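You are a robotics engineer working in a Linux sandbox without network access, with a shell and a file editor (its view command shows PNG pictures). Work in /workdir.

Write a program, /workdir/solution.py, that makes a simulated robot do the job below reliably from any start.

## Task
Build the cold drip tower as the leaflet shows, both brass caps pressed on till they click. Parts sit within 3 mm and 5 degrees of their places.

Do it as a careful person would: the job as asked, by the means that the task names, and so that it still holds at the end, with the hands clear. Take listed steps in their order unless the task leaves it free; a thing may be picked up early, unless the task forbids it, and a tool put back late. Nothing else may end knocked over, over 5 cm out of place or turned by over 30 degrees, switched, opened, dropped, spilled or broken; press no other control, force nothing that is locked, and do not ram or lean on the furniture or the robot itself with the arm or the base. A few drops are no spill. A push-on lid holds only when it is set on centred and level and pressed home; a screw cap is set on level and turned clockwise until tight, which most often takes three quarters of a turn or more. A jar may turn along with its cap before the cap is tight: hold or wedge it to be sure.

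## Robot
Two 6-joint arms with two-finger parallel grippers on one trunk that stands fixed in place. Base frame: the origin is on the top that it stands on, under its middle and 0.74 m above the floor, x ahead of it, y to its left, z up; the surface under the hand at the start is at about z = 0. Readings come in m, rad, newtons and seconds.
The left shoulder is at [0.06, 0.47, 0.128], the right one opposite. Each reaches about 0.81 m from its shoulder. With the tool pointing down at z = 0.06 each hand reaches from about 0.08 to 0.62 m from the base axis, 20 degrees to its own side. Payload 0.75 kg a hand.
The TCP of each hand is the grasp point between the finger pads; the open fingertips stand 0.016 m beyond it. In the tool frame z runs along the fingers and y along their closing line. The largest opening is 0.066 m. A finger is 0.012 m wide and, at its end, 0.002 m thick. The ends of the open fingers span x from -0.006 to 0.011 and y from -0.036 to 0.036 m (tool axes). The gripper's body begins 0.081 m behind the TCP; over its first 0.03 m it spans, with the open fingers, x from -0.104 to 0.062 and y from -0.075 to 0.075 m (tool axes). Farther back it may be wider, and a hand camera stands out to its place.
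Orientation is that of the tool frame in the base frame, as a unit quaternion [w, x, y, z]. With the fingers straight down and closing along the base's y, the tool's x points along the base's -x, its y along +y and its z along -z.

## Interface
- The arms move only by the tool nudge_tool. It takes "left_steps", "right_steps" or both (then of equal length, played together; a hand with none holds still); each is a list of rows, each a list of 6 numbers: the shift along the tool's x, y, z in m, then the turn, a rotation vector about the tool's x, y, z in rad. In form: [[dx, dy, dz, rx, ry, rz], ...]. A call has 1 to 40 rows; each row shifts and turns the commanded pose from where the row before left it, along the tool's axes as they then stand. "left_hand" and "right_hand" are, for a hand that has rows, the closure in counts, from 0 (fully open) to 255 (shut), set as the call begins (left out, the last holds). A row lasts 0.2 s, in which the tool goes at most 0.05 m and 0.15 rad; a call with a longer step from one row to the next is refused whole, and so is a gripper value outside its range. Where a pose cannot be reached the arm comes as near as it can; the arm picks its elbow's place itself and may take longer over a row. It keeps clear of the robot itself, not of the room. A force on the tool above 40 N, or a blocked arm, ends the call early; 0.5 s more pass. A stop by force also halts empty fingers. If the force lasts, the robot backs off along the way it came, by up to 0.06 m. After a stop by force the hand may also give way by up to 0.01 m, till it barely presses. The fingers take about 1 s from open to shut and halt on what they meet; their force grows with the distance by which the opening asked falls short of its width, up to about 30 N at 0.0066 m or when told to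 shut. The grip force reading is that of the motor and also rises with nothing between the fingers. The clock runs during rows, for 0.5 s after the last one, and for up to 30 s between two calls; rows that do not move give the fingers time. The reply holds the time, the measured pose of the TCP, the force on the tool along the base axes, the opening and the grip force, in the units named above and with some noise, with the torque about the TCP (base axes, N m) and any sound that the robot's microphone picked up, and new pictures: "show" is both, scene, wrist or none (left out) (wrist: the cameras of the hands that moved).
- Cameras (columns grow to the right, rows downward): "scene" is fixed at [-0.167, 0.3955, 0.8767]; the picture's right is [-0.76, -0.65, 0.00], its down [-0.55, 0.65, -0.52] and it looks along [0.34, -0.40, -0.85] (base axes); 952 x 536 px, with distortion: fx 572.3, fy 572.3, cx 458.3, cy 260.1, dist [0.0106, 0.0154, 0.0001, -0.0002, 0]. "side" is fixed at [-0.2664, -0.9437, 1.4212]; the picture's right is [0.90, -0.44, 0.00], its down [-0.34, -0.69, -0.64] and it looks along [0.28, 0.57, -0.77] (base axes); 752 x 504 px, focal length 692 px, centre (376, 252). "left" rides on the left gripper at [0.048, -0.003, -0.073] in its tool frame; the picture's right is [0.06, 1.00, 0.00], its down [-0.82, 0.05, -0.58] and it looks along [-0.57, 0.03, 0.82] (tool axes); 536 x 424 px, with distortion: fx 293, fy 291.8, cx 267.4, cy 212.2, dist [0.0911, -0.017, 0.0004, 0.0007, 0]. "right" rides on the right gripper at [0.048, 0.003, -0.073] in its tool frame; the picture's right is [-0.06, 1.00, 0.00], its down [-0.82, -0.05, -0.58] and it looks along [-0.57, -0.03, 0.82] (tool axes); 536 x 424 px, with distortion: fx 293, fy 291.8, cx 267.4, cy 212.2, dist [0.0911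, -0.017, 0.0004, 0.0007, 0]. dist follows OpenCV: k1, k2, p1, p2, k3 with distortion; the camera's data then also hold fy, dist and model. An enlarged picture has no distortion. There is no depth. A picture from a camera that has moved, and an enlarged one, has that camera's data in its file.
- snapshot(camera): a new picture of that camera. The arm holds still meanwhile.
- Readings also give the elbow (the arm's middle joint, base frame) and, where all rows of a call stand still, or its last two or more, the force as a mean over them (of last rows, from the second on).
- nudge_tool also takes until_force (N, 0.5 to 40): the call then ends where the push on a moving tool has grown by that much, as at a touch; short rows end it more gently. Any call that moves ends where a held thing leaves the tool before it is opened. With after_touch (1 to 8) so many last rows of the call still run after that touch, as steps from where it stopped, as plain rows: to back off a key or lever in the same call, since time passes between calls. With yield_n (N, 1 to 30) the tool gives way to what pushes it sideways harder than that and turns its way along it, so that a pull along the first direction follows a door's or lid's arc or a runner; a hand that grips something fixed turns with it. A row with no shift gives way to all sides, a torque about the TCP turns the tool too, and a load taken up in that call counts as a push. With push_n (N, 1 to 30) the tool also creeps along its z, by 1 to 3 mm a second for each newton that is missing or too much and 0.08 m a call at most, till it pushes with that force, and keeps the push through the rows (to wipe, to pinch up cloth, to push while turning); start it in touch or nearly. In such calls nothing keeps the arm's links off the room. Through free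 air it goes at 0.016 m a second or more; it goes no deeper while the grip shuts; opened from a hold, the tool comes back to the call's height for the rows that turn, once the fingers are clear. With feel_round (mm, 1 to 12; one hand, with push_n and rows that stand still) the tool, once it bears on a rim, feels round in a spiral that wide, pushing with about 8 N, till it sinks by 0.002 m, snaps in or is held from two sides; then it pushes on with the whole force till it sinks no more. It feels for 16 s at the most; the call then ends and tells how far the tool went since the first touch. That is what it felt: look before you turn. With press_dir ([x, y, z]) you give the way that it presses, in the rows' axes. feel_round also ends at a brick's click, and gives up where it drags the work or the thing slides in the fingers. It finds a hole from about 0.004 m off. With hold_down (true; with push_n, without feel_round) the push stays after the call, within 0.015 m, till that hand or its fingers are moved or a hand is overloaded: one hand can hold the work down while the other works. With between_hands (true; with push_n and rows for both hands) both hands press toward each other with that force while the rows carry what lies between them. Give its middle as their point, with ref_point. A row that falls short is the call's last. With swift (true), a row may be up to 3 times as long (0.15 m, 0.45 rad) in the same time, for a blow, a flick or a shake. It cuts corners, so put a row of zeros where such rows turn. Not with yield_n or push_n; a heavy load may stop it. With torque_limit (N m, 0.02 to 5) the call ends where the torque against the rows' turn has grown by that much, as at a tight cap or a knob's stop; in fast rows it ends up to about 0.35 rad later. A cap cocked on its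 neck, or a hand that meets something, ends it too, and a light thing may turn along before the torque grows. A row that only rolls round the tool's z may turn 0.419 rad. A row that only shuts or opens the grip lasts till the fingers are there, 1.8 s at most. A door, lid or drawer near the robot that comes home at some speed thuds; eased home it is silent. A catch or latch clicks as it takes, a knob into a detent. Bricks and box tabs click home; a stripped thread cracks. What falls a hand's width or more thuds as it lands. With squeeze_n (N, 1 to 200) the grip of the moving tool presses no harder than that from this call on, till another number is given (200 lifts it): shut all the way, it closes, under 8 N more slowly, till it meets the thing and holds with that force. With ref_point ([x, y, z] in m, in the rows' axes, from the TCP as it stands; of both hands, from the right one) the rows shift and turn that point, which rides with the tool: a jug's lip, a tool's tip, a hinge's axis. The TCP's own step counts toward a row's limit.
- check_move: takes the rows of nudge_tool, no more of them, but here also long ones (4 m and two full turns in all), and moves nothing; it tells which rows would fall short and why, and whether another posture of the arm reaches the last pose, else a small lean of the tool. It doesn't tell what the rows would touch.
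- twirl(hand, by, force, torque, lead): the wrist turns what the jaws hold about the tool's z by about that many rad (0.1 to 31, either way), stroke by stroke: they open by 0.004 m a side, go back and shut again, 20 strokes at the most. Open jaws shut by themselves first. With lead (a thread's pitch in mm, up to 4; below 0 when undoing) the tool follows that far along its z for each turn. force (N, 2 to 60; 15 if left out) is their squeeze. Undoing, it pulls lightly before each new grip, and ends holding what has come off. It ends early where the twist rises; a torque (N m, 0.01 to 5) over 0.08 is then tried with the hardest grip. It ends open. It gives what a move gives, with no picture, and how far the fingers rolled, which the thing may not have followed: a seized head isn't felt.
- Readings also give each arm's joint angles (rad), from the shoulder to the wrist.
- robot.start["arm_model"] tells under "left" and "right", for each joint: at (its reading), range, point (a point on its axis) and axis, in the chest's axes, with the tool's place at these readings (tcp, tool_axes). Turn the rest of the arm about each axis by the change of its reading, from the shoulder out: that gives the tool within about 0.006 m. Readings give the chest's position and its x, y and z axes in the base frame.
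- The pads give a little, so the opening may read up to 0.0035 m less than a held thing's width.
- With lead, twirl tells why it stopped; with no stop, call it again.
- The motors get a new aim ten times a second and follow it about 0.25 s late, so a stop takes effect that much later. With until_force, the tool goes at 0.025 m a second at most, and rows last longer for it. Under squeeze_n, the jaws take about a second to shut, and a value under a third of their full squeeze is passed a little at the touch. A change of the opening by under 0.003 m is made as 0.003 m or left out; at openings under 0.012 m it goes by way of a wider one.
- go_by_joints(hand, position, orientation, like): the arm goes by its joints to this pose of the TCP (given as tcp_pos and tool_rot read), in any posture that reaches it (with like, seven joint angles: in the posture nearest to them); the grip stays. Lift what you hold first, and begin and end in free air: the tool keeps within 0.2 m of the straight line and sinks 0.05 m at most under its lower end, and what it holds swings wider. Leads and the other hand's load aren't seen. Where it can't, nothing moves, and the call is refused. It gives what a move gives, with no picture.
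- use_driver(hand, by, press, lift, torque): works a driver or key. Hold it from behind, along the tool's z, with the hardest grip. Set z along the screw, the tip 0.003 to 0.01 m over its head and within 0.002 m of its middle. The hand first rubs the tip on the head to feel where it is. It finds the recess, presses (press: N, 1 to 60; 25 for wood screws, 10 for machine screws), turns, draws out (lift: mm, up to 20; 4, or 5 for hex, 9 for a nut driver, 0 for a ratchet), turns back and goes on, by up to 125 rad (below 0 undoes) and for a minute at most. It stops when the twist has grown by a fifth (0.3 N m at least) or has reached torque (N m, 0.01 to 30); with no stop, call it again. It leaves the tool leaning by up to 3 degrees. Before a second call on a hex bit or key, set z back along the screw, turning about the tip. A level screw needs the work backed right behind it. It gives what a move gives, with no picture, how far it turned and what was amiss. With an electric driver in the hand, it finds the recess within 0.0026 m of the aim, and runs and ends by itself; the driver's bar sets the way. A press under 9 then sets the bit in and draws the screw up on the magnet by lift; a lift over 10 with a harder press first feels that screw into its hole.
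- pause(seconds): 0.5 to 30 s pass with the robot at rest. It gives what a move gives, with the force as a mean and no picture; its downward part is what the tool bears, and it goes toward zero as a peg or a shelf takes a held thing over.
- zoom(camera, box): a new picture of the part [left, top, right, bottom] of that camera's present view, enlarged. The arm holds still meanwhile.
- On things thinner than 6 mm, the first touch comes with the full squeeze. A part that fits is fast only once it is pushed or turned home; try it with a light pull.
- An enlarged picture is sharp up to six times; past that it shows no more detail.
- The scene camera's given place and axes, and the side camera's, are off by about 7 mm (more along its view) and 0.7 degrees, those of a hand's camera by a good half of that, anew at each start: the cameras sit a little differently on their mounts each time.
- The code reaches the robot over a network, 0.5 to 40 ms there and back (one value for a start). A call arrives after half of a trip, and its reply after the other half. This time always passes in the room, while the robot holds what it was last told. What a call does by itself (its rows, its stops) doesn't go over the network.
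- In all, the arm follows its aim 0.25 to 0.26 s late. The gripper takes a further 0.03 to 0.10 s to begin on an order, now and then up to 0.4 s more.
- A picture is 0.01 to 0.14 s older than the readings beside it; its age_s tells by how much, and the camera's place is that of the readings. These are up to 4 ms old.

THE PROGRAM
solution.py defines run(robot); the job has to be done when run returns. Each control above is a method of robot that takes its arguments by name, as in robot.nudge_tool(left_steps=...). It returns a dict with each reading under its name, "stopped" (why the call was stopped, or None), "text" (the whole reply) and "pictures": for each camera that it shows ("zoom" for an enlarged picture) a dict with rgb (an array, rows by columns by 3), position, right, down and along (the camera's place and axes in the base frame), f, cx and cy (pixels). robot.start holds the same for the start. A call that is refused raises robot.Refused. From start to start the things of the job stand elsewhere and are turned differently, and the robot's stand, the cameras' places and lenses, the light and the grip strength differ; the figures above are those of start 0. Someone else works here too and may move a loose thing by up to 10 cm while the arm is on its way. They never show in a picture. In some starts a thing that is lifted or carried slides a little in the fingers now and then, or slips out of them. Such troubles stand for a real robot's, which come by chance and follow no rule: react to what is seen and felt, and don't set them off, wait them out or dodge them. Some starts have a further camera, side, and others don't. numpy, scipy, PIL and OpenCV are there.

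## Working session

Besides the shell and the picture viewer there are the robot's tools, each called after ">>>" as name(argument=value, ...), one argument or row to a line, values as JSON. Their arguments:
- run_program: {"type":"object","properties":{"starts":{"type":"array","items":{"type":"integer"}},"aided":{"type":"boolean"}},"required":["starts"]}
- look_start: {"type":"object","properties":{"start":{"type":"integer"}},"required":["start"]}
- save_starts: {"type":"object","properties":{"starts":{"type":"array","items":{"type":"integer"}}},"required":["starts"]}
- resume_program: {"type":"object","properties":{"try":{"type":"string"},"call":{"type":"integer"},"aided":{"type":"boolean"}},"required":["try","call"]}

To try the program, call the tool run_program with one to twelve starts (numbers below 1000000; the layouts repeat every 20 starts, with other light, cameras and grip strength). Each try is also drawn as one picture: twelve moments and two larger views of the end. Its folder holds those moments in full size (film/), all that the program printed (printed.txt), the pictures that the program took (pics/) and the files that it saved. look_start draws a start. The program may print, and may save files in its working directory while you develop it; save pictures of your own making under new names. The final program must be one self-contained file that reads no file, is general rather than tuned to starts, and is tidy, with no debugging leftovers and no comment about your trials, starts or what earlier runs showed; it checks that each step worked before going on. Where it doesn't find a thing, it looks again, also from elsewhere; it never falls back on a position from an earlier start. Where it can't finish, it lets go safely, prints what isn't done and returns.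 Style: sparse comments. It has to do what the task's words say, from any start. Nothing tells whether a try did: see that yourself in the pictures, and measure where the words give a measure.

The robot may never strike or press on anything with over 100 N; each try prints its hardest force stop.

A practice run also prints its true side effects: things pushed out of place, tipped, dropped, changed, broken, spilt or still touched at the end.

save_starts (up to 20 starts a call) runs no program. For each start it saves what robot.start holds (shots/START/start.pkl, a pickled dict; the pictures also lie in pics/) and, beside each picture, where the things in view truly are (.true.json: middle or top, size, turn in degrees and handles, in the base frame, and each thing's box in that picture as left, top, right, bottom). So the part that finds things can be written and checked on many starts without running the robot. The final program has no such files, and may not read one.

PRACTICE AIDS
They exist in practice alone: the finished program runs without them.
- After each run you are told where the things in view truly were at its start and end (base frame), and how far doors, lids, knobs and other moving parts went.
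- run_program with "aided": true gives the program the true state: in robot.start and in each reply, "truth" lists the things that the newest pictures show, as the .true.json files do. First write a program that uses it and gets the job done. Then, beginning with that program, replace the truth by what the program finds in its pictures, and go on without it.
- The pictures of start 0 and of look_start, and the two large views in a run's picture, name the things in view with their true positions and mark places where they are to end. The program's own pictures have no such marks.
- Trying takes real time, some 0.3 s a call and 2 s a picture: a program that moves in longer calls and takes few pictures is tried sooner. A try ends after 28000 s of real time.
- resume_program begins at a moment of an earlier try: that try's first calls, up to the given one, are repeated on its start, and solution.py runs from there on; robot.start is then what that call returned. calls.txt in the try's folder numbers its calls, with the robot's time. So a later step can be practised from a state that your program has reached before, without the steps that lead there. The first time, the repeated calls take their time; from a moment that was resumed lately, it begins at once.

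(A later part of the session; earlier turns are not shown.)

>>> run_program(
  starts=[60,61,62,63,64,67,69,70,72,73,76,78],
)

```text
start 60: the program ran to its end; ended at 738 s after 466 calls; force stops 0; side effects: none; picture: runs/021_start60/film.png
truly, at the start (base frame, m): drip tower base middle [0.186, -0.062, 0.017], turned -9.0 degrees; long dark post middle [0.318, 0.33, 0.064], turned -90.0 degrees; short pale post middle [0.318, -0.31, 0.057], turned -90.0 degrees; wooden deck middle [0.386, 0.265, 0.015], turned -90.0 degrees; long dark post middle [0.318, 0.27, 0.064], turned -90.0 degrees; short pale post middle [0.318, -0.37, 0.057], turned -90.0 degrees; wooden deck middle [0.384, -0.233, 0.015], turned 88.0 degrees; glass carafe middle [0.327, 0.099, 0.037], turned 5.0 degrees; white carafe lid middle [0.176, 0.228, 0.017], turned 79.0 degrees; amber coffee chamber middle [0.212, 0.351, 0.037], turned 123.0 degrees; filter plunger middle [0.244, 0.196, 0.037], turned -97.0 degrees; black chamber lid middle [0.124, 0.298, 0.007], turned -166.0 degrees; blue water glass middle [0.218, -0.22, 0.04], turned -90.0 degrees; drip needle middle [0.291, -0.225, 0.051], turned -32.0 degrees; blue lid middle [0.241, -0.34, 0.017], turned -90.0 degrees; brass cap middle [0.399, 0.105, 0.011], turned 115.0 degrees
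truly, at the end (base frame, m): drip tower base middle [0.186, -0.062, 0.017], turned -9.0 degrees; long dark post middle [0.257, -0.073, 0.074], turned -145.0 degrees; short pale post middle [0.114, -0.051, 0.161], turned 30.0 degrees; wooden deck middle [0.185, -0.062, 0.189], turned 171.0 degrees; long dark post middle [0.114, -0.052, 0.074], turned 126.0 degrees; short pale post middle [0.256, -0.073, 0.161], turned -45.0 degrees; wooden deck middle [0.186, -0.062, 0.109], turned 171.0 degrees; glass carafe middle [0.186, -0.063, 0.044], turned -34.0 degrees; white carafe lid middle [0.186, -0.063, 0.075], turned 92.0 degrees; amber coffee chamber middle [0.187, -0.063, 0.129], turned -57.0 degrees; filter plunger middle [0.187, -0.063, 0.145], turned -86.0 degrees; black chamber lid middle [0.186, -0.062, 0.157], turned -101.0 degrees; blue water glass middle [0.185, -0.062, 0.212], turned -52.0 degrees; drip needle middle [0.185, -0.063, 0.219], turned 32.0 degrees; blue lid middle [0.185, -0.063, 0.243], turned 53.0 degrees; brass cap middle [0.256, -0.073, 0.205], turned 127.0 degrees
The tower is built and both caps have clicked.

start 61: the program ran to its end; ended at 929 s after 543 calls; force stops 0; side effects: none; picture: runs/021_start61/film.png
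truly, at the start (base frame, m): drip tower base middle [0.245, -0.008, 0.017], turned -149.0 degrees; long dark post middle [0.368, 0.33, 0.064], turned -90.0 degrees; short pale post middle [0.368, -0.31, 0.057], turned -90.0 degrees; wooden deck middle [0.436, 0.265, 0.015], turned -90.0 degrees; long dark post middle [0.368, 0.27, 0.064], turned -90.0 degrees; short pale post middle [0.368, -0.37, 0.057], turned -90.0 degrees; wooden deck middle [0.469, -0.4, 0.014], turned 115.0 degrees; glass carafe middle [0.363, 0.17, 0.04], turned -90.0 degrees; white carafe lid middle [0.147, 0.3, 0.007], turned -120.0 degrees; amber coffee chamber middle [0.288, 0.36, 0.037], turned -81.0 degrees; filter plunger middle [0.293, 0.245, 0.037], turned -90.0 degrees; black chamber lid middle [0.272, 0.18, 0.017], turned 151.0 degrees; blue water glass middle [0.268, -0.22, 0.04], turned -90.0 degrees; drip needle middle [0.353, -0.413, 0.041], turned -75.0 degrees; blue lid middle [0.285, -0.391, 0.017], turned 138.0 degrees; brass cap middle [0.397, 0.099, 0.01], turned -3.0 degrees
truly, at the end (base frame, m): drip tower base middle [0.245, -0.008, 0.017], turned -149.0 degrees; long dark post middle [0.184, -0.045, 0.074], turned -173.0 degrees; short pale post middle [0.183, -0.046, 0.161], turned 4.0 degrees; wooden deck middle [0.246, -0.007, 0.109], turned -149.0 degrees; long dark post middle [0.307, 0.03, 0.074], turned -105.0 degrees; short pale post middle [0.307, 0.031, 0.161], turned -72.0 degrees; wooden deck middle [0.245, -0.007, 0.189], turned -148.0 degrees; glass carafe middle [0.245, -0.008, 0.044], turned -125.0 degrees; white carafe lid middle [0.244, -0.009, 0.075], turned -29.0 degrees; amber coffee chamber middle [0.245, -0.007, 0.129], turned -146.0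 degrees; filter plunger middle [0.245, -0.007, 0.145], turned -100.0 degrees; black chamber lid middle [0.245, -0.006, 0.157], turned 175.0 degrees; blue water glass middle [0.245, -0.007, 0.212], turned -104.0 degrees; drip needle middle [0.245, -0.007, 0.219], turned 137.0 degrees; blue lid middle [0.246, -0.007, 0.243], turned -100.0 degrees; brass cap middle [0.184, -0.046, 0.205], turned -35.0 degrees
needle: the move was cut short: stopped in row 6 (right hand): the held thing left the tool; the commanded pose is now the measured one
The tower is built and both caps have clicked.

start 62: the program ran to its end; ended at 694 s after 457 calls; force stops 0; side effects: none; picture: runs/021_start62/film.png
truly, at the start (base frame, m): drip tower base middle [0.234, -0.057, 0.017], turned 147.0 degrees; long dark post middle [0.368, 0.28, 0.064], turned -90.0 degrees; short pale post middle [0.368, -0.36, 0.057], turned -90.0 degrees; wooden deck middle [0.436, 0.215, 0.015], turned -90.0 degrees; long dark post middle [0.368, 0.22, 0.064], turned -90.0 degrees; short pale post middle [0.368, -0.42, 0.057], turned -90.0 degrees; wooden deck middle [0.436, -0.355, 0.015], turned -90.0 degrees; glass carafe middle [0.363, 0.12, 0.04], turned -90.0 degrees; white carafe lid middle [0.229, 0.103, 0.017], turned 13.0 degrees; amber coffee chamber middle [0.258, 0.371, 0.024], turned -4.0 degrees; filter plunger middle [0.293, 0.195, 0.037], turned -90.0 degrees; black chamber lid middle [0.144, 0.214, 0.007], turned 154.0 degrees; blue water glass middle [0.147, -0.211, 0.03], turned -31.0 degrees; drip needle middle [0.384, -0.21, 0.051], turned -134.0 degrees; blue lid middle [0.302, -0.444, 0.017], turned 1.0 degrees; brass cap middle [0.381, 0.04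, 0.01], turned 7.0 degrees
truly, at the end (base frame, m): drip tower base middle [0.234, -0.057, 0.017], turned 147.0 degrees; long dark post middle [0.295, -0.097, 0.074], turned -100.0 degrees; short pale post middle [0.173, -0.017, 0.161], turned 24.0 degrees; wooden deck middle [0.234, -0.058, 0.109], turned -33.0 degrees; long dark post middle [0.173, -0.018, 0.074], turned -125.0 degrees; short pale post middle [0.295, -0.096, 0.161], turned -46.0 degrees; wooden deck middle [0.235, -0.056, 0.189], turned -33.0 degrees; glass carafe middle [0.234, -0.058, 0.044], turned -138.0 degrees; white carafe lid middle [0.234, -0.057, 0.075], turned -4.0 degrees; amber coffee chamber middle [0.235, -0.058, 0.129], turned 142.0 degrees; filter plunger middle [0.235, -0.058, 0.145], turned -94.0 degrees; black chamber lid middle [0.235, -0.057, 0.157], turned -148.0 degrees; blue water glass middle [0.235, -0.057, 0.212], turned -56.0 degrees; drip needle middle [0.236, -0.057, 0.219], turned -78.0 degrees; blue lid middle [0.235, -0.057, 0.243], turned 132.0 degrees; brass cap middle [0.295, -0.096, 0.205], turned 33.0 degrees
The tower is built and both caps have clicked.

start 63: the program ran to its end; ended at 722 s after 474 calls; force stops 0; side effects: none; picture: runs/021_start63/film.png
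truly, at the start (base frame, m): drip tower base middle [0.338, -0.024, 0.017], turned -44.0 degrees; long dark post middle [0.368, 0.33, 0.064], turned -90.0 degrees; short pale post middle [0.368, -0.31, 0.057], turned -90.0 degrees; wooden deck middle [0.436, 0.265, 0.015], turned -90.0 degrees; long dark post middle [0.368, 0.27, 0.064], turned -90.0 degrees; short pale post middle [0.368, -0.37, 0.057], turned -90.0 degrees; wooden deck middle [0.474, -0.383, 0.014], turned -60.0 degrees; glass carafe middle [0.337, 0.146, 0.04], turned 26.0 degrees; white carafe lid middle [0.253, 0.17, 0.017], turned -90.0 degrees; amber coffee chamber middle [0.303, 0.43, 0.024], turned 1.0 degrees; filter plunger middle [0.293, 0.245, 0.037], turned -90.0 degrees; black chamber lid middle [0.182, 0.236, 0.009], turned -118.0 degrees; blue water glass middle [0.163, -0.144, 0.03], turned 116.0 degrees; drip needle middle [0.261, -0.411, 0.041], turned -54.0 degrees; blue lid middle [0.296, -0.224, 0.017], turned -118.0 degrees; brass cap middle [0.436, 0.142, 0.021], turned -90.0 degrees
truly, at the end (base frame, m): drip tower base middle [0.338, -0.024, 0.017], turned -44.0 degrees; long dark post middle [0.39, -0.074, 0.074], turned -168.0 degrees; short pale post middle [0.39, -0.074, 0.161], turned -82.0 degrees; wooden deck middle [0.338, -0.023, 0.189], turned -45.0 degrees; long dark post middle [0.287, 0.027, 0.074], turned -121.0 degrees; short pale post middle [0.286, 0.028, 0.161], turned -37.0 degrees; wooden deck middle [0.338, -0.023, 0.109], turned 136.0 degrees; glass carafe middle [0.338, -0.024, 0.044], turned 23.0 degrees; white carafe lid middle [0.339, -0.024, 0.075], turned -109.0 degrees; amber coffee chamber middle [0.339, -0.024, 0.129], turned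 138.0 degrees; filter plunger middle [0.338, -0.025, 0.145], turned -77.0 degrees; black chamber lid middle [0.338, -0.024, 0.157], turned -6.0 degrees; blue water glass middle [0.338, -0.023, 0.212], turned 54.0 degrees; drip needle middle [0.339, -0.023, 0.219], turned 60.0 degrees; blue lid middle [0.339, -0.023, 0.243], turned -77.0 degrees; brass cap middle [0.286, 0.028, 0.205], turned -92.0 degrees
white lid: the hand does not get to the white lid
The tower is built and both caps have clicked.

start 64: the program ran to its end; ended at 986 s after 410 calls; force stops 0; side effects: none; picture: runs/021_start64/film.png
truly, at the start (base frame, m): drip tower base middle [0.266, 0.039, 0.017], turned 141.0 degrees; long dark post middle [0.368, 0.38, 0.064], turned -90.0 degrees; short pale post middle [0.368, -0.26, 0.057], turned -90.0 degrees; wooden deck middle [0.436, 0.315, 0.015], turned -90.0 degrees; long dark post middle [0.368, 0.32, 0.064], turned -90.0 degrees; short pale post middle [0.368, -0.32, 0.057], turned -90.0 degrees; wooden deck middle [0.436, -0.255, 0.015], turned -90.0 degrees; glass carafe middle [0.365, 0.198, 0.04], turned -90.0 degrees; white carafe lid middle [0.141, 0.263, 0.007], turned 105.0 degrees; amber coffee chamber middle [0.267, 0.481, 0.024], turned 174.0 degrees; filter plunger middle [0.297, 0.34, 0.037], turned 67.0 degrees; black chamber lid middle [0.224, 0.276, 0.017], turned -117.0 degrees; blue water glass middle [0.268, -0.126, 0.04], turned 170.0 degrees; drip needle middle [0.316, -0.19, 0.051], turned 104.0 degrees; blue lid middle [0.293, -0.278, 0.017], turned -7.0 degrees; brass cap middle [0.305, 0.232, 0.021], turned 73.0 degrees
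truly, at the end (base frame, m): drip tower base middle [0.266, 0.039, 0.017], turned 141.0 degrees; long dark post middle [0.368, 0.38, 0.064], turned -90.0 degrees; short pale post middle [0.368, -0.26, 0.057], turned -90.0 degrees; wooden deck middle [0.436, 0.315, 0.015], turned -90.0 degrees; long dark post middle [0.368, 0.32, 0.064], turned -90.0 degrees; short pale post middle [0.368, -0.32, 0.057], turned -90.0 degrees; wooden deck middle [0.436, -0.255, 0.015], turned -90.0 degrees; glass carafe middle [0.15, 0.153, 0.027], turned -126.0 degrees; white carafe lid middle [0.141, 0.263, 0.007], turned 105.0 degrees; amber coffee chamber middle [0.267, 0.481, 0.024], turned 174.0 degrees; filter plunger middle [0.297, 0.34, 0.037], turned 67.0 degrees; black chamber lid middle [0.224, 0.276, 0.017], turned -117.0 degrees; blue water glass middle [0.268, -0.126, 0.04], turned 170.0 degrees; drip needle middle [0.316, -0.19, 0.051], turned 104.0 degrees; blue lid middle [0.293, -0.278, 0.017], turned -7.0 degrees; brass cap middle [0.305, 0.232, 0.021], turned 73.0 degrees
carafe: the move was cut short: stopped in row 6 (left hand): the held thing left the tool; the commanded pose is now the measured one
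carafe: it is not seen
carafe: the carafe is not where it was
carafe: the hand does not get to the carafe
carafe: the carafe is not where it was
carafe: there is no way to take it
carafe: there is no way to take it
carafe: there is no way to take it
carafe: there is no way to take it
Not in place: carafe, white lid, dark post, dark post, deck, chamber, plunger, black lid, pale post, pale post, deck, cap, cap, glass, needle, blue lid

start 67: the program ran to its end; ended at 745 s after 487 calls; force stops 0; side effects: none; picture: runs/021_start67/film.png
truly, at the start (base frame, m): drip tower base middle [0.298, -0.017, 0.017], turned 143.0 degrees; long dark post middle [0.368, 0.33, 0.064], turned -90.0 degrees; short pale post middle [0.368, -0.31, 0.057], turned -90.0 degrees; wooden deck middle [0.427, 0.346, 0.015], turned 91.0 degrees; long dark post middle [0.368, 0.27, 0.064], turned -90.0 degrees; short pale post middle [0.368, -0.37, 0.057], turned -90.0 degrees; wooden deck middle [0.436, -0.305, 0.015], turned -90.0 degrees; glass carafe middle [0.325, 0.155, 0.04], turned 25.0 degrees; white carafe lid middle [0.234, 0.179, 0.017], turned 115.0 degrees; amber coffee chamber middle [0.293, 0.325, 0.037], turned -90.0 degrees; filter plunger middle [0.31, 0.259, 0.037], turned 57.0 degrees; black chamber lid middle [0.204, 0.311, 0.017], turned 116.0 degrees; blue water glass middle [0.271, -0.197, 0.04], turned 139.0 degrees; drip needle middle [0.397, -0.158, 0.051], turned 27.0 degrees; blue lid middle [0.286, -0.379, 0.017], turned 11.0 degrees; brass cap middle [0.436, 0.142, 0.021], turned -90.0 degrees
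truly, at the end (base frame, m): drip tower base middle [0.298, -0.017, 0.017], turned 143.0 degrees; long dark post middle [0.24, 0.026, 0.074], turned -136.0 degrees; short pale post middle [0.356, -0.06, 0.161], turned -70.0 degrees; wooden deck middle [0.299, -0.017, 0.189], turned 143.0 degrees; long dark post middle [0.356, -0.06, 0.074], turned -141.0 degrees; short pale post middle [0.241, 0.026, 0.161], turned -25.0 degrees; wooden deck middle [0.299, -0.017, 0.109], turned 143.0 degrees; glass carafe middle [0.299, -0.018, 0.044], turned 14.0 degrees; white carafe lid middle [0.299, -0.018, 0.075], turned 125.0 degrees; amber coffee chamber middle [0.298, -0.017, 0.129], turned -129.0 degrees; filter plunger middle [0.299, -0.016, 0.145], turned 63.0 degrees; black chamber lid middle [0.298, -0.017, 0.157], turned -160.0 degrees; blue water glass middle [0.299, -0.016, 0.212], turned 180.0 degrees; drip needle middle [0.299, -0.016, 0.219], turned 31.0 degrees; blue lid middle [0.299, -0.017, 0.243], turned -14.0 degrees; brass cap middle [0.241, 0.026, 0.205], turned -91.0 degrees
deck: the hand does not get to the deck
deck: the deck has shifted
deck: the deck has shifted
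The tower is built and both caps have clicked.

start 69: the program ran to its end; ended at 679 s after 459 calls; force stops 0; side effects: none; picture: runs/021_start69/film.png
truly, at the start (base frame, m): drip tower base middle [0.255, -0.027, 0.017], turned 46.0 degrees; long dark post middle [0.368, 0.33, 0.064], turned -90.0 degrees; short pale post middle [0.366, -0.307, 0.057], turned -88.0 degrees; wooden deck middle [0.436, 0.265, 0.015], turned -90.0 degrees; long dark post middle [0.368, 0.27, 0.064], turned -90.0 degrees; short pale post middle [0.368, -0.367, 0.057], turned -88.0 degrees; wooden deck middle [0.434, -0.3, 0.015], turned -88.0 degrees; glass carafe middle [0.355, 0.134, 0.04], turned -172.0 degrees; white carafe lid middle [0.225, 0.268, 0.017], turned -36.0 degrees; amber coffee chamber middle [0.306, 0.429, 0.024], turned 175.0 degrees; filter plunger middle [0.233, 0.348, 0.037], turned 84.0 degrees; black chamber lid middle [0.146, 0.263, 0.007], turned -65.0 degrees; blue water glass middle [0.263, -0.22, 0.04], turned -88.0 degrees; drip needle middle [0.381, -0.168, 0.051], turned 175.0 degrees; blue lid middle [0.282, -0.348, 0.017], turned 167.0 degrees; brass cap middle [0.331, 0.231, 0.021], turned 46.0 degrees
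truly, at the end (base frame, m): drip tower base middle [0.255, -0.027, 0.017], turned 46.0 degrees; long dark post middle [0.305, 0.025, 0.074], turned -121.0 degrees; short pale post middle [0.205, -0.079, 0.161], turned -37.0 degrees; wooden deck middle [0.255, -0.028, 0.109], turned -134.0 degrees; long dark post middle [0.205, -0.079, 0.074], turned -179.0 degrees; short pale post middle [0.305, 0.025, 0.161], turned -61.0 degrees; wooden deck middle [0.255, -0.027, 0.189], turned 46.0 degrees; glass carafe middle [0.254, -0.027, 0.044], turned 169.0 degrees; white carafe lid middle [0.254, -0.028, 0.075], turned -4.0 degrees; amber coffee chamber middle [0.254, -0.028, 0.129], turned -29.0 degrees; filter plunger middle [0.254, -0.028, 0.145], turned -25.0 degrees; black chamber lid middle [0.255, -0.027, 0.157], turned 30.0 degrees; blue water glass middle [0.254, -0.027, 0.212], turned -66.0 degrees; drip needle middle [0.254, -0.026, 0.219], turned -141.0 degrees; blue lid middle [0.254, -0.027, 0.243], turned 141.0 degrees; brass cap middle [0.305, 0.025, 0.205], turned -10.0 degrees
deck: the deck has shifted
The tower is built and both caps have clicked.

start 70: the program ran to its end; ended at 659 s after 444 calls; force stops 0; side effects: none; picture: runs/021_start70/film.png
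truly, at the start (base frame, m): drip tower base middle [0.307, -0.021, 0.017], turned 141.0 degrees; long dark post middle [0.368, 0.33, 0.064], turned -90.0 degrees; short pale post middle [0.368, -0.31, 0.057], turned -90.0 degrees; wooden deck middle [0.436, 0.265, 0.015], turned -90.0 degrees; long dark post middle [0.368, 0.27, 0.064], turned -90.0 degrees; short pale post middle [0.368, -0.37, 0.057], turned -90.0 degrees; wooden deck middle [0.436, -0.305, 0.015], turned -90.0 degrees; glass carafe middle [0.32, 0.131, 0.04], turned 108.0 degrees; white carafe lid middle [0.152, 0.295, 0.007], turned 146.0 degrees; amber coffee chamber middle [0.286, 0.361, 0.037], turned -4.0 degrees; filter plunger middle [0.293, 0.22, 0.037], turned 22.0 degrees; black chamber lid middle [0.233, 0.285, 0.017], turned -90.0 degrees; blue water glass middle [0.243, -0.174, 0.04], turned -178.0 degrees; drip needle middle [0.333, -0.174, 0.051], turned 92.0 degrees; blue lid middle [0.272, -0.389, 0.017], turned -143.0 degrees; brass cap middle [0.297, 0.286, 0.021], turned -118.0 degrees
truly, at the end (base frame, m): drip tower base middle [0.307, -0.021, 0.017], turned 141.0 degrees; long dark post middle [0.362, -0.067, 0.074], turned -99.0 degrees; short pale post middle [0.362, -0.067, 0.161], turned -67.0 degrees; wooden deck middle [0.307, -0.021, 0.189], turned -39.0 degrees; long dark post middle [0.251, 0.024, 0.074], turned -120.0 degrees; short pale post middle [0.252, 0.024, 0.161], turned -28.0 degrees; wooden deck middle [0.307, -0.022, 0.109], turned 141.0 degrees; glass carafe middle [0.308, -0.021, 0.044], turned 95.0 degrees; white carafe lid middle [0.307, -0.022, 0.075], turned -110.0 degrees; amber coffee chamber middle [0.308, -0.021, 0.129], turned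 -39.0 degrees; filter plunger middle [0.307, -0.021, 0.145], turned 44.0 degrees; black chamber lid middle [0.308, -0.021, 0.157], turned -21.0 degrees; blue water glass middle [0.306, -0.021, 0.212], turned 151.0 degrees; drip needle middle [0.306, -0.021, 0.219], turned 79.0 degrees; blue lid middle [0.306, -0.022, 0.243], turned 141.0 degrees; brass cap middle [0.252, 0.024, 0.205], turned -91.0 degrees
The tower is built and both caps have clicked.

start 72: the program ran to its end; ended at 683 s after 449 calls; force stops 0; side effects: none; picture: runs/021_start72/film.png
truly, at the start (base frame, m): drip tower base middle [0.285, 0.033, 0.017], turned -93.0 degrees; long dark post middle [0.368, 0.38, 0.064], turned -90.0 degrees; short pale post middle [0.368, -0.26, 0.057], turned -90.0 degrees; wooden deck middle [0.436, 0.315, 0.015], turned -90.0 degrees; long dark post middle [0.368, 0.32, 0.064], turned -90.0 degrees; short pale post middle [0.368, -0.32, 0.057], turned -90.0 degrees; wooden deck middle [0.436, -0.255, 0.015], turned -90.0 degrees; glass carafe middle [0.363, 0.22, 0.04], turned -90.0 degrees; white carafe lid middle [0.215, 0.269, 0.017], turned -179.0 degrees; amber coffee chamber middle [0.266, 0.475, 0.024], turned -180.0 degrees; filter plunger middle [0.294, 0.179, 0.037], turned 102.0 degrees; black chamber lid middle [0.233, 0.335, 0.017], turned -90.0 degrees; blue water glass middle [0.162, -0.026, 0.03], turned 179.0 degrees; drip needle middle [0.36, -0.166, 0.051], turned -171.0 degrees; blue lid middle [0.304, -0.361, 0.015], turned -149.0 degrees; brass cap middle [0.289, 0.232, 0.021], turned 169.0 degrees
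truly, at the end (base frame, m): drip tower base middle [0.285, 0.033, 0.017], turned -93.0 degrees; long dark post middle [0.282, -0.039, 0.074], turned -147.0 degrees; short pale post middle [0.289, 0.104, 0.161], turned -15.0 degrees; wooden deck middle [0.285, 0.033, 0.189], turned -93.0 degrees; long dark post middle [0.289, 0.105, 0.074], turned -112.0 degrees; short pale post middle [0.282, -0.039, 0.161], turned -58.0 degrees; wooden deck middle [0.286, 0.033, 0.109], turned 87.0 degrees; glass carafe middle [0.285, 0.033, 0.044], turned -111.0 degrees; white carafe lid middle [0.285, 0.032, 0.075], turned -146.0 degrees; amber coffee chamber middle [0.285, 0.032, 0.129], turned -11.0 degrees; filter plunger middle [0.285, 0.032, 0.145], turned 56.0 degrees; black chamber lid middle [0.286, 0.032, 0.157], turned 154.0 degrees; blue water glass middle [0.285, 0.033, 0.212], turned 148.0 degrees; drip needle middle [0.285, 0.033, 0.219], turned 169.0 degrees; blue lid middle [0.284, 0.033, 0.243], turned 1.0 degrees; brass cap middle [0.289, 0.104, 0.205], turned 142.0 degrees
The tower is built and both caps have clicked.

start 73: the program ran to its end; ended at 694 s after 454 calls; force stops 0; side effects: none; picture: runs/021_start73/film.png
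truly, at the start (base frame, m): drip tower base middle [0.26, 0.032, 0.017], turned -5.0 degrees; long dark post middle [0.368, 0.33, 0.064], turned -90.0 degrees; short pale post middle [0.368, -0.31, 0.057], turned -90.0 degrees; wooden deck middle [0.448, 0.341, 0.015], turned -91.0 degrees; long dark post middle [0.368, 0.27, 0.064], turned -90.0 degrees; short pale post middle [0.368, -0.37, 0.057], turned -90.0 degrees; wooden deck middle [0.442, -0.39, 0.015], turned 104.0 degrees; glass carafe middle [0.416, 0.189, 0.04], turned -13.0 degrees; white carafe lid middle [0.248, 0.139, 0.017], turned -59.0 degrees; amber coffee chamber middle [0.213, 0.335, 0.037], turned 55.0 degrees; filter plunger middle [0.293, 0.245, 0.037], turned -90.0 degrees; black chamber lid middle [0.139, 0.257, 0.007], turned 57.0 degrees; blue water glass middle [0.209, -0.088, 0.03], turned 124.0 degrees; drip needle middle [0.332, -0.185, 0.051], turned 91.0 degrees; blue lid middle [0.279, -0.37, 0.017], turned -104.0 degrees; brass cap middle [0.402, 0.09, 0.01], turned -127.0 degrees
truly, at the end (base frame, m): drip tower base middle [0.26, 0.032, 0.017], turned -5.0 degrees; long dark post middle [0.332, 0.025, 0.074], turned -121.0 degrees; short pale post middle [0.332, 0.026, 0.161], turned -29.0 degrees; wooden deck middle [0.26, 0.032, 0.189], turned -5.0 degrees; long dark post middle [0.188, 0.038, 0.074], turned -124.0 degrees; short pale post middle [0.189, 0.038, 0.161], turned 48.0 degrees; wooden deck middle [0.26, 0.032, 0.109], turned -5.0 degrees; glass carafe middle [0.26, 0.031, 0.044], turned -50.0 degrees; white carafe lid middle [0.26, 0.031, 0.075], turned -67.0 degrees; amber coffee chamber middle [0.261, 0.032, 0.129], turned 106.0 degrees; filter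 plunger middle [0.261, 0.032, 0.145], turned -105.0 degrees; black chamber lid middle [0.261, 0.031, 0.157], turned 154.0 degrees; blue water glass middle [0.259, 0.032, 0.212], turned 92.0 degrees; drip needle middle [0.259, 0.032, 0.219], turned 88.0 degrees; blue lid middle [0.259, 0.032, 0.243], turned 22.0 degrees; brass cap middle [0.189, 0.038, 0.205], turned 97.0 degrees
The tower is built and both caps have clicked.

start 76: the program ran to its end; ended at 694 s after 454 calls; force stops 0; side effects: none; picture: runs/021_start76/film.png
truly, at the start (base frame, m): drip tower base middle [0.306, -0.084, 0.017], turned 179.0 degrees; long dark post middle [0.368, 0.33, 0.064], turned -90.0 degrees; short pale post middle [0.368, -0.31, 0.057], turned -90.0 degrees; wooden deck middle [0.436, 0.265, 0.015], turned -90.0 degrees; long dark post middle [0.368, 0.27, 0.064], turned -90.0 degrees; short pale post middle [0.368, -0.37, 0.057], turned -90.0 degrees; wooden deck middle [0.462, -0.38, 0.015], turned -60.0 degrees; glass carafe middle [0.379, 0.124, 0.04], turned -32.0 degrees; white carafe lid middle [0.226, 0.141, 0.017], turned -125.0 degrees; amber coffee chamber middle [0.293, 0.325, 0.037], turned -90.0 degrees; filter plunger middle [0.293, 0.245, 0.037], turned -90.0 degrees; black chamber lid middle [0.189, 0.285, 0.013], turned -53.0 degrees; blue water glass middle [0.141, -0.044, 0.03], turned -47.0 degrees; drip needle middle [0.295, -0.394, 0.051], turned 167.0 degrees; blue lid middle [0.268, -0.33, 0.017], turned -90.0 degrees; brass cap middle [0.371, 0.236, 0.021], turned -87.0 degrees
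truly, at the end (base frame, m): drip tower base middle [0.306, -0.084, 0.017], turned 179.0 degrees; long dark post middle [0.378, -0.085, 0.074], turned -111.0 degrees; short pale post middle [0.235, -0.083, 0.161], turned -46.0 degrees; wooden deck middle [0.306, -0.084, 0.189], turned -1.0 degrees; long dark post middle [0.234, -0.083, 0.074], turned -127.0 degrees; short pale post middle [0.378, -0.085, 0.161], turned -66.0 degrees; wooden deck middle [0.306, -0.085, 0.109], turned 179.0 degrees; glass carafe middle [0.306, -0.084, 0.044], turned -47.0 degrees; white carafe lid middle [0.306, -0.084, 0.075], turned -158.0 degrees; amber coffee chamber middle [0.307, -0.085, 0.129], turned -77.0 degrees; filter plunger middle [0.307, -0.084, 0.145], turned -76.0 degrees; black chamber lid middle [0.306, -0.085, 0.157], turned 58.0 degrees; blue water glass middle [0.306, -0.084, 0.212], turned 0.0 degrees; drip needle middle [0.306, -0.085, 0.219], turned 154.0 degrees; blue lid middle [0.305, -0.084, 0.243], turned -145.0 degrees; brass cap middle [0.235, -0.083, 0.205], turned -104.0 degrees
The tower is built and both caps have clicked.

start 78: the program ran to its end; ended at 735 s after 483 calls; force stops 0; side effects: none; picture: runs/021_start78/film.png
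truly, at the start (base frame, m): drip tower base middle [0.296, 0.0, 0.017], turned 6.0 degrees; long dark post middle [0.368, 0.38, 0.064], turned -90.0 degrees; short pale post middle [0.369, -0.25, 0.057], turned -89.0 degrees; wooden deck middle [0.436, 0.315, 0.015], turned -90.0 degrees; long dark post middle [0.368, 0.32, 0.064], turned -90.0 degrees; short pale post middle [0.37, -0.31, 0.057], turned -89.0 degrees; wooden deck middle [0.479, -0.325, 0.014], turned -123.0 degrees; glass carafe middle [0.363, 0.22, 0.04], turned -90.0 degrees; white carafe lid middle [0.269, 0.179, 0.017], turned -53.0 degrees; amber coffee chamber middle [0.293, 0.375, 0.037], turned -90.0 degrees; filter plunger middle [0.293, 0.295, 0.037], turned -90.0 degrees; black chamber lid middle [0.182, 0.347, 0.009], turned 55.0 degrees; blue water glass middle [0.136, 0.021, 0.03], turned -161.0 degrees; drip needle middle [0.327, -0.137, 0.051], turned 114.0 degrees; blue lid middle [0.294, -0.343, 0.017], turned -133.0 degrees; brass cap middle [0.423, 0.167, 0.021], turned 90.0 degrees
truly, at the end (base frame, m): drip tower base middle [0.296, 0.0, 0.017], turned 6.0 degrees; long dark post middle [0.368, 0.008, 0.074], turned -125.0 degrees; short pale post middle [0.225, -0.007, 0.161], turned -33.0 degrees; wooden deck middle [0.296, 0.0, 0.109], turned 6.0 degrees; long dark post middle [0.224, -0.007, 0.074], turned -153.0 degrees; short pale post middle [0.368, 0.008, 0.161], turned -91.0 degrees; wooden deck middle [0.296, 0.001, 0.189], turned -174.0 degrees; glass carafe middle [0.295, 0.001, 0.044], turned -116.0 degrees; white carafe lid middle [0.294, 0.0, 0.075], turned -94.0 degrees; amber coffee chamber middle [0.295, -0.002, 0.129], turned -130.0 degrees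; filter plunger middle [0.295, -0.001, 0.145], turned -84.0 degrees; black chamber lid middle [0.295, -0.002, 0.157], turned 173.0 degrees; blue water glass middle [0.295, 0.001, 0.212], turned -135.0 degrees; drip needle middle [0.295, 0.001, 0.219], turned 102.0 degrees; blue lid middle [0.295, 0.001, 0.243], turned -31.0 degrees; brass cap middle [0.368, 0.008, 0.205], turned 20.0 degrees
deck: there is no way to set down the deck
glass: the left arm finds no free way
The tower is built and both caps have clicked.
```

```bash
cd /workdir; ls; ls dev | head -100; wc -l dev/m[1-7].py; ls runs | tail -30
```

```text
dev
pics
runs
shots
solution.py
start0
v
_all.py
bak1
bak2
build.py
colours.pkl
data.py
dbg.py
e1.py
e2.py
e3.py
e4.py
e5.py
e5b.py
e6.py
hooks.py
kin.py
lib.py
live.py
m1.py
m2.py
m3.py
m4.py
m5.py
m6.py
m7.py
old_m6.txt
plot.py
t1.py
t10.py
t11.py
t12.py
t13.py
t14.py
t15.py
t16.py
t17.py
t18.py
t19.py
t2.py
t20.py
t21.py
t22.py
t23.py
t24.py
t25.py
t26.py
t27.py
t28.py
t29.py
t3.py
t30.py
t31.py
t32.py
t33.py
t34.py
t35.py
t36.py
t4.py
t40.py
t41.py
t42.py
t43.py
t44.py
t45.py
t46.py
t47.py
t48.py
t49.py
t5.py
t50.py
t51.py
t52.py
t53.py
t54.py
t55.py
t56.py
t57.py
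t58.py
t59.py
t6.py
t60.py
t7.py
t8.py
t9.py
vis0.py
  147 dev/m1.py
  526 dev/m2.py
  164 dev/m3.py
  212 dev/m4.py
  195 dev/m5.py
  176 dev/m6.py
  371 dev/m7.py
 1791 total
016_start45
016_start48
017_start45
018_start45
019_start51
019_start54
019_start55
019_start56
019_start65
019_start66
019_start68
019_start77
020_start20
020_start21
020_start22
020_start23
020_start24
020_start26
021_start60
021_start61
021_start62
021_start63
021_start64
021_start67
021_start69
021_start70
021_start72
021_start73
021_start76
021_start78
```

```bash
cd /workdir; cat runs/021_start64/printed.txt | tail -30; echo; head -c 9000 runs/021_start64/log.txt
```

```text
carafe: the move was cut short: stopped in row 6 (left hand): the held thing left the tool; the commanded pose is now the measured one
carafe: it is not seen
carafe: the carafe is not where it was
carafe: the hand does not get to the carafe
carafe: the carafe is not where it was
carafe: there is no way to take it
carafe: there is no way to take it
carafe: there is no way to take it
carafe: there is no way to take it
Not in place: carafe, white lid, dark post, dark post, deck, chamber, plunger, black lid, pale post, pale post, deck, cap, cap, glass, needle, blue lid

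missing [] base [263.6 38.8 0.0] [('chamber', '[262.9 453.4 24.1]', 91)]
FILL 0 carafe call 35 cpu 32
 take left carafe at [363.5 197.4 10.4] lean 1 tilt 0.25
  look 1 c37 t66  l:carafe0.38
  look 2 c39 t68  l:carafe0.40
  gripped width 55.1 force 33.1 inhand [12.9 0.0 43.9] ax [-14.3 -0.0 -55.5]
   !! 46 nudge_tool stopped in row 6 (left hand): the held thing left the tool; the commanded pose is now the measured one ['stopped in row 6 (left hand): the held thing left the tool; the commanded pose is now the measured one']
  TROUBLE the move was cut short: stopped in row 6 (left hand): the held thing left the tool; the commanded pose is now 
 RESCAN ['carafe']
  look 3 c52 t94  
  look 4 c54 t99  
  look 5 c56 t102  
  look 6 c58 t104  
  look 7 c60 t107  
  look 8 c62 t111  
  look 9 c64 t114  
  look 10 c66 t118  
  look 11 c68 t120  
  look 12 c70 t123  
  look 13 c72 t125  
    probe carafe 0.04 ('[263.7 42.9 63.6]', 175)
    find carafe 0.63 ('[452.2 -0.9 38.3]', 109)
    find carafe 0.00 False
  look 14 c75 t141  
  look 15 c77 t145  
  look 16 c79 t148  
    probe carafe 0.04 ('[266.7 43.7 62.6]', 172)
    find carafe 0.64 ('[433.0 -45.6 24.4]', 89)
    find carafe 0.03 ('[229.4 123.7 50.1]', 96)
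  look 17 c82 t164  
  look 18 c84 t167  
  look 19 c86 t170  
    probe carafe 0.05 ('[268.0 39.3 59.8]', 173)
    find carafe 0.69 ('[431.9 -42.6 27.2]', 91)
    find carafe 0.03 ('[307.7 49.0 48.8]', 87)
  look 20 c88 t187  
  look 21 c90 t192  
  look 22 c92 t196  
  look 23 c94 t198  
  look 24 c96 t201  
  look 25 c98 t204  
  look 26 c100 t208  
  look 27 c102 t212  
  look 28 c104 t214  
  look 29 c106 t217  
  look 30 c108 t219  
    probe carafe 0.03 ('[266.7 40.7 58.9]', 174)
    find carafe 0.43 ('[432.9 -40.9 28.9]', 98)
    find carafe 0.03 ('[283.6 111.2 47.3]', 87)
 rescanned; missing ['carafe'] [('deck', '[433.0 -255.7 10.0]', 0), ('deck', '[434.1 314.3 9.6]', 0), ('blue lid', '[290.0 -278.5 9.8]', 1), ('white lid', '[139.0 262.7 -0.3]', 0), ('black lid', '[222.2 275.5 10.0]', 1), ('dark post', '[366.6 379.2 9.9]', 0), ('dark post', '[366.2 319.6 9.8]', 0), ('glass', '[264.9 -126.2 10.6]', 1), ('chamber', '[262.5 453.6 23.6]', 90), ('plunger', '[295.1 339.6 10.6]', 0), ('needle', '[313.4 -190.8 10.3]', 0), ('pale post', '[365.2 -320.5 10.1]', 0), ('pale post', '[365.2 -260.8 10.2]', 0), ('cap', '[303.2 231.4 10.3]', 0), ('cap', '[325.3 -136.7 10.4]', 0)]
  TROUBLE it is not seen
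 RESCAN ['carafe']
  look 31 c112 t240  
  look 32 c114 t245  
  look 33 c116 t248  
  look 34 c118 t250  
  look 35 c120 t252  
  look 36 c122 t255  
  look 37 c124 t259  
  look 38 c126 t263  
  look 39 c128 t265  
  look 40 c130 t267  
  look 41 c132 t270  
    probe carafe 0.04 ('[266.1 42.7 67.0]', 177)
    find carafe 0.48 ('[435.3 -41.3 25.8]', 91)
    find carafe 0.00 False
  look 42 c135 t284  
  look 43 c137 t288  
  look 44 c139 t291  
    probe carafe 0.04 ('[267.8 43.6 62.0]', 172)
    find carafe 0.62 ('[7.2 27.5 26.4]', 80)
    find carafe 0.05 ('[266.9 133.9 23.8]', 12)
  look 45 c142 t305  
  look 46 c144 t309  
  look 47 c146 t312  
    probe carafe 0.04 ('[263.9 34.7 60.3]', 174)
    find carafe 0.57 ('[433.4 -41.4 28.2]', 87)
    find carafe 0.04 ('[263.9 124.9 74.7]', 167)
  look 48 c148 t329  
  look 49 c150 t334  
  look 50 c152 t337  
  look 51 c154 t339  
  look 52 c156 t342  
  look 53 c158 t346  
  look 54 c160 t349  
  look 55 c162 t352  
  look 56 c164 t355  
  look 57 c166 t357  
  look 58 c168 t360  
    probe carafe 0.03 ('[267.6 39.8 56.6]', 174)
    find carafe 0.67 ('[428.8 -40.5 28.2]', 91)
    find carafe 0.03 ('[300.0 107.6 20.9]', 7)
 rescanned; missing [] [('deck', '[433.0 -255.8 9.9]', 0), ('deck', '[434.3 314.4 9.8]', 0), ('blue lid', '[289.8 -278.5 9.8]', 1), ('white lid', '[139.0 263.0 -0.0]', 1), ('black lid', '[222.5 275.6 10.1]', 2), ('dark post', '[366.7 379.5 9.9]', 0), ('dark post', '[366.4 319.6 9.9]', 0), ('glass', '[265.0 -126.0 10.4]', 1), ('chamber', '[263.0 453.7 23.2]', 90), ('plunger', '[295.3 339.7 10.9]', 0), ('needle', '[313.2 -190.7 10.4]', 0), ('pale post', '[365.1 -320.6 10.2]', 0), ('pale post', '[365.2 -260.7 10.1]', 0), ('cap', '[303.2 231.7 10.3]', 0), ('cap', '[325.3 -136.6 10.3]', 1), ('carafe', '[429.8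 -41.3 28.3]', 91)]
 take left carafe at [429.8 -41.3 28.3] lean 91 tilt 1.60
  look 59 c170 t387  l:carafe0.25
  look 60 c172 t389  l:carafe0.22
  gripped width 54.2 force 32.6 inhand [28.0 0.0 5.8] ax [-57.3 -0.0 2.1]
  look 61 c177 t396  inhand [28.1 -0.2 6.1] ax [-57.3 0.1 1.2] l:carafe0.25
  look 62 c179 t400  inhand [28.1 0.1 6.2] ax [-57.3 -0.1 1.1] l:needle0.18 l:carafe0.28
  look 63 c184 t407  l:carafe0.33
 take left carafe at [124.6 170.6 27.8] lean 90 tilt 1.05
  look 64 c186 t411  l:carafe0.22
  TROUBLE the carafe is not where it was
 RESCAN ['carafe']
  look 65 c190 t419  
  look 66 c192 t424  
  look 67 c194 t427  
  look 68 c196 t429  
  look 69 c198 t432  
  look 70 c200 t437  
  look 71 c202 t440  
  look 72 c204 t443  
  look 73 c206 t445  
  look 74 c208 t447  
    probe carafe 0.03 ('[261.1 42.6 68.0]', 177)
    find carafe 0.58 ('[124.1 169.8 27.7]', 90)
    find carafe 0.00 False
  look 75 c211 t460  
  look 76 c213 t464  
  look 77 c215 t467  
    probe carafe 0.03 ('[261.1 39.4 66.3]', 176)
    find carafe 0.63 ('[123.3 169.0 25.0]', 89)
    find carafe 0.05 ('[234.5 144.9 46.0]', 92)
  look 78 c218 t483  
  look 79 c220 t486  
  look 80 c222 t489  
    probe carafe 0.04 ('[268.2 40.7 59.8]', 171)
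    find carafe 0.61 ('[123.8 170.1 26.0]', 89)
    find carafe 0.03 ('[176.2 149.8 48.4]', 89)
  look 81 c224 t506  
  look 82 c226 t510  
  look 83 c228 t513  
  look 84 c230 t515  
  look 85 c232 t518  
  look 86 c234 t521  
  look 87 c236 t524  
  look 88 c238 t528  
  look 89 c240 t530  
  look 90 c242 t532  
  look 91 c244 t534  
    probe carafe 0.04 ('[266.5 41.1 58.5]', 174)
    find carafe 0.65 ('[122.9 170.1 26.7]', 91)
    find carafe 0.04 ('[326.0 68.2 49.0]', 105)
 rescanned; missing [] [('deck', '[432.7 -255.6 9.8]', 0), ('deck', '[434.1 314.6 9.9]', 0), ('blue lid', '[289.6 -278.3 9.6]', 1), ('white lid', '[138.6 262.8 -0.1]', 1), ('black lid', '[222.0 275.7 10.0]', 2), ('dark post', '[366.3 379.4 10.2]', 0), ('dark post', '[366.0 319.8 10.2]', 0), ('glass', '[264.7 -126.0 10.6]', 1), ('chamber', '[262.2 453.8 23.6]', 91), ('plunger', '[294.9 339.6 10.9]', 0), ('needle', '[313.0 -190.6 10.4]', 0), ('pale post', '[365.0 -320.8 10.1]', 0), ('pale post', '[365.0 -260.6 10.0]', 0), ('cap', '[302.9 231.5 10.4]', 0), ('cap', '[324.9 -136.6 10.2]', 1), ('carafe', '[125.0 170.2 27.4]', 89)]
 take right carafe at [125.0 170.2 27.4] lean 89 tilt 0.90
  look 92 c246 t554  r:blackl0.09 r:carafe0.30
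  look 93 c248 t556  r:carafe0.30
  TROUBLE the hand does not get to the carafe
 take left carafe at [125.7 171.5 28.4] lean 92 tilt 1.05
  look 94 c258 t575  l:carafe0.30
  look 95 c260 t577  l:carafe0.11
  TROUBLE the carafe is not where it was
 RESCAN ['carafe']
  look 96 c264 t588  
  look 97 c266 t592  
  look 98 c268 t596  
  look 99 c270 t598  
  look 100 c272 t601  
  look 101 c274 t604  
  look 102 c276 t608  
  look 103 c278 t612  
  look 104 c280 t614  
  look 105 c282 t617  
  look 106 c284 t620  
    probe carafe 0.04 ('[264.5 41.7 64.6]', 177)
    find carafe 0.69 ('[511.6 160.3 45.7]', 98)
    find carafe 0.01 ('[274.4 115.5 57.9]', 103)
  look 107 c287 t632  
  look 108 c289 t636  
  look 109 c291 t639  
    probe carafe 0.05 ('[267.8 39.6 59.6]', 173)
    find carafe 0.64 ('[123.8 170.1 26.3]', 89)
    find carafe 0.09 ('[231.5 117.5 52.5]', 92)
  look 110 c294 t654  
  look 111 c296 t658  
  look 112 c298 t660  
    probe carafe 0.05 ('[268.1 42.5 60.6]', 170)
    find carafe 0.60 ('[123.7 169.7 27.1]', 89)
    find carafe 0.04 ('[186.6 87.5 46.3]', 84)
  look 113 c300 t678  
  look 114 c302 t683  
  look 115 c304 t686  
  look 116 c306 t689  
  look 117 c308 t691  
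  look 118 c310 t694  
  look 119 c312 t698  
  look 120 c314 t702  
  look 121 c316 t704  
  look 122 c318 t706  
  look 123 c320 t708  
    probe carafe 0.05 ('[259.7 39.1 58.4]', 174)
    find carafe 0.61 ('[34.1 -23.2 29.0]', 86)
    find carafe 0.03 ('[230.9 102.0 45.8]', 67)
 rescanned; missing [] [('deck', '[432.7 -255.5 9.8]', 0), ('deck', '[433.8 314.4 9.6]', 0), ('blue lid', '[289.6 -278.4 9.6]', 1), ('white lid', '[138.7 262.8 -0.1]', 1), ('black lid', '[222.1 275.7 10.1]', 2), ('dark post', '[366.2 379.5 10.0]', 0), ('dark post', '[365.9 319.5 9.9]', 0), ('glass', '[264.7 -125.9 10.5]', 1), ('chamber', '[262.1 453.7 23.4]', 90), ('plunger', '[294.8 339.7 10.9]', 0), ('needle', '[313.1 -190.4 10.3]', 0), ('pale post', '[364.9 -320.6 10.1]', 0), ('pale post', '[364.9 -260.6 10.1]', 0), ('cap', '[302.8 231.7 10.3]', 0), ('cap', '[325.0 -136.4 10.2]', 1), ('carafe', '[34.5 -20.7 27.7]', 82)]
  TROUBLE there is no way to take it
 RESCAN ['carafe']
  look 124 c324 t746  
  look 125 c326 t751  
  look 126 c328 t755  
  look 127 c330 t757  
  look 128 c332 t759  
  look 129 
```

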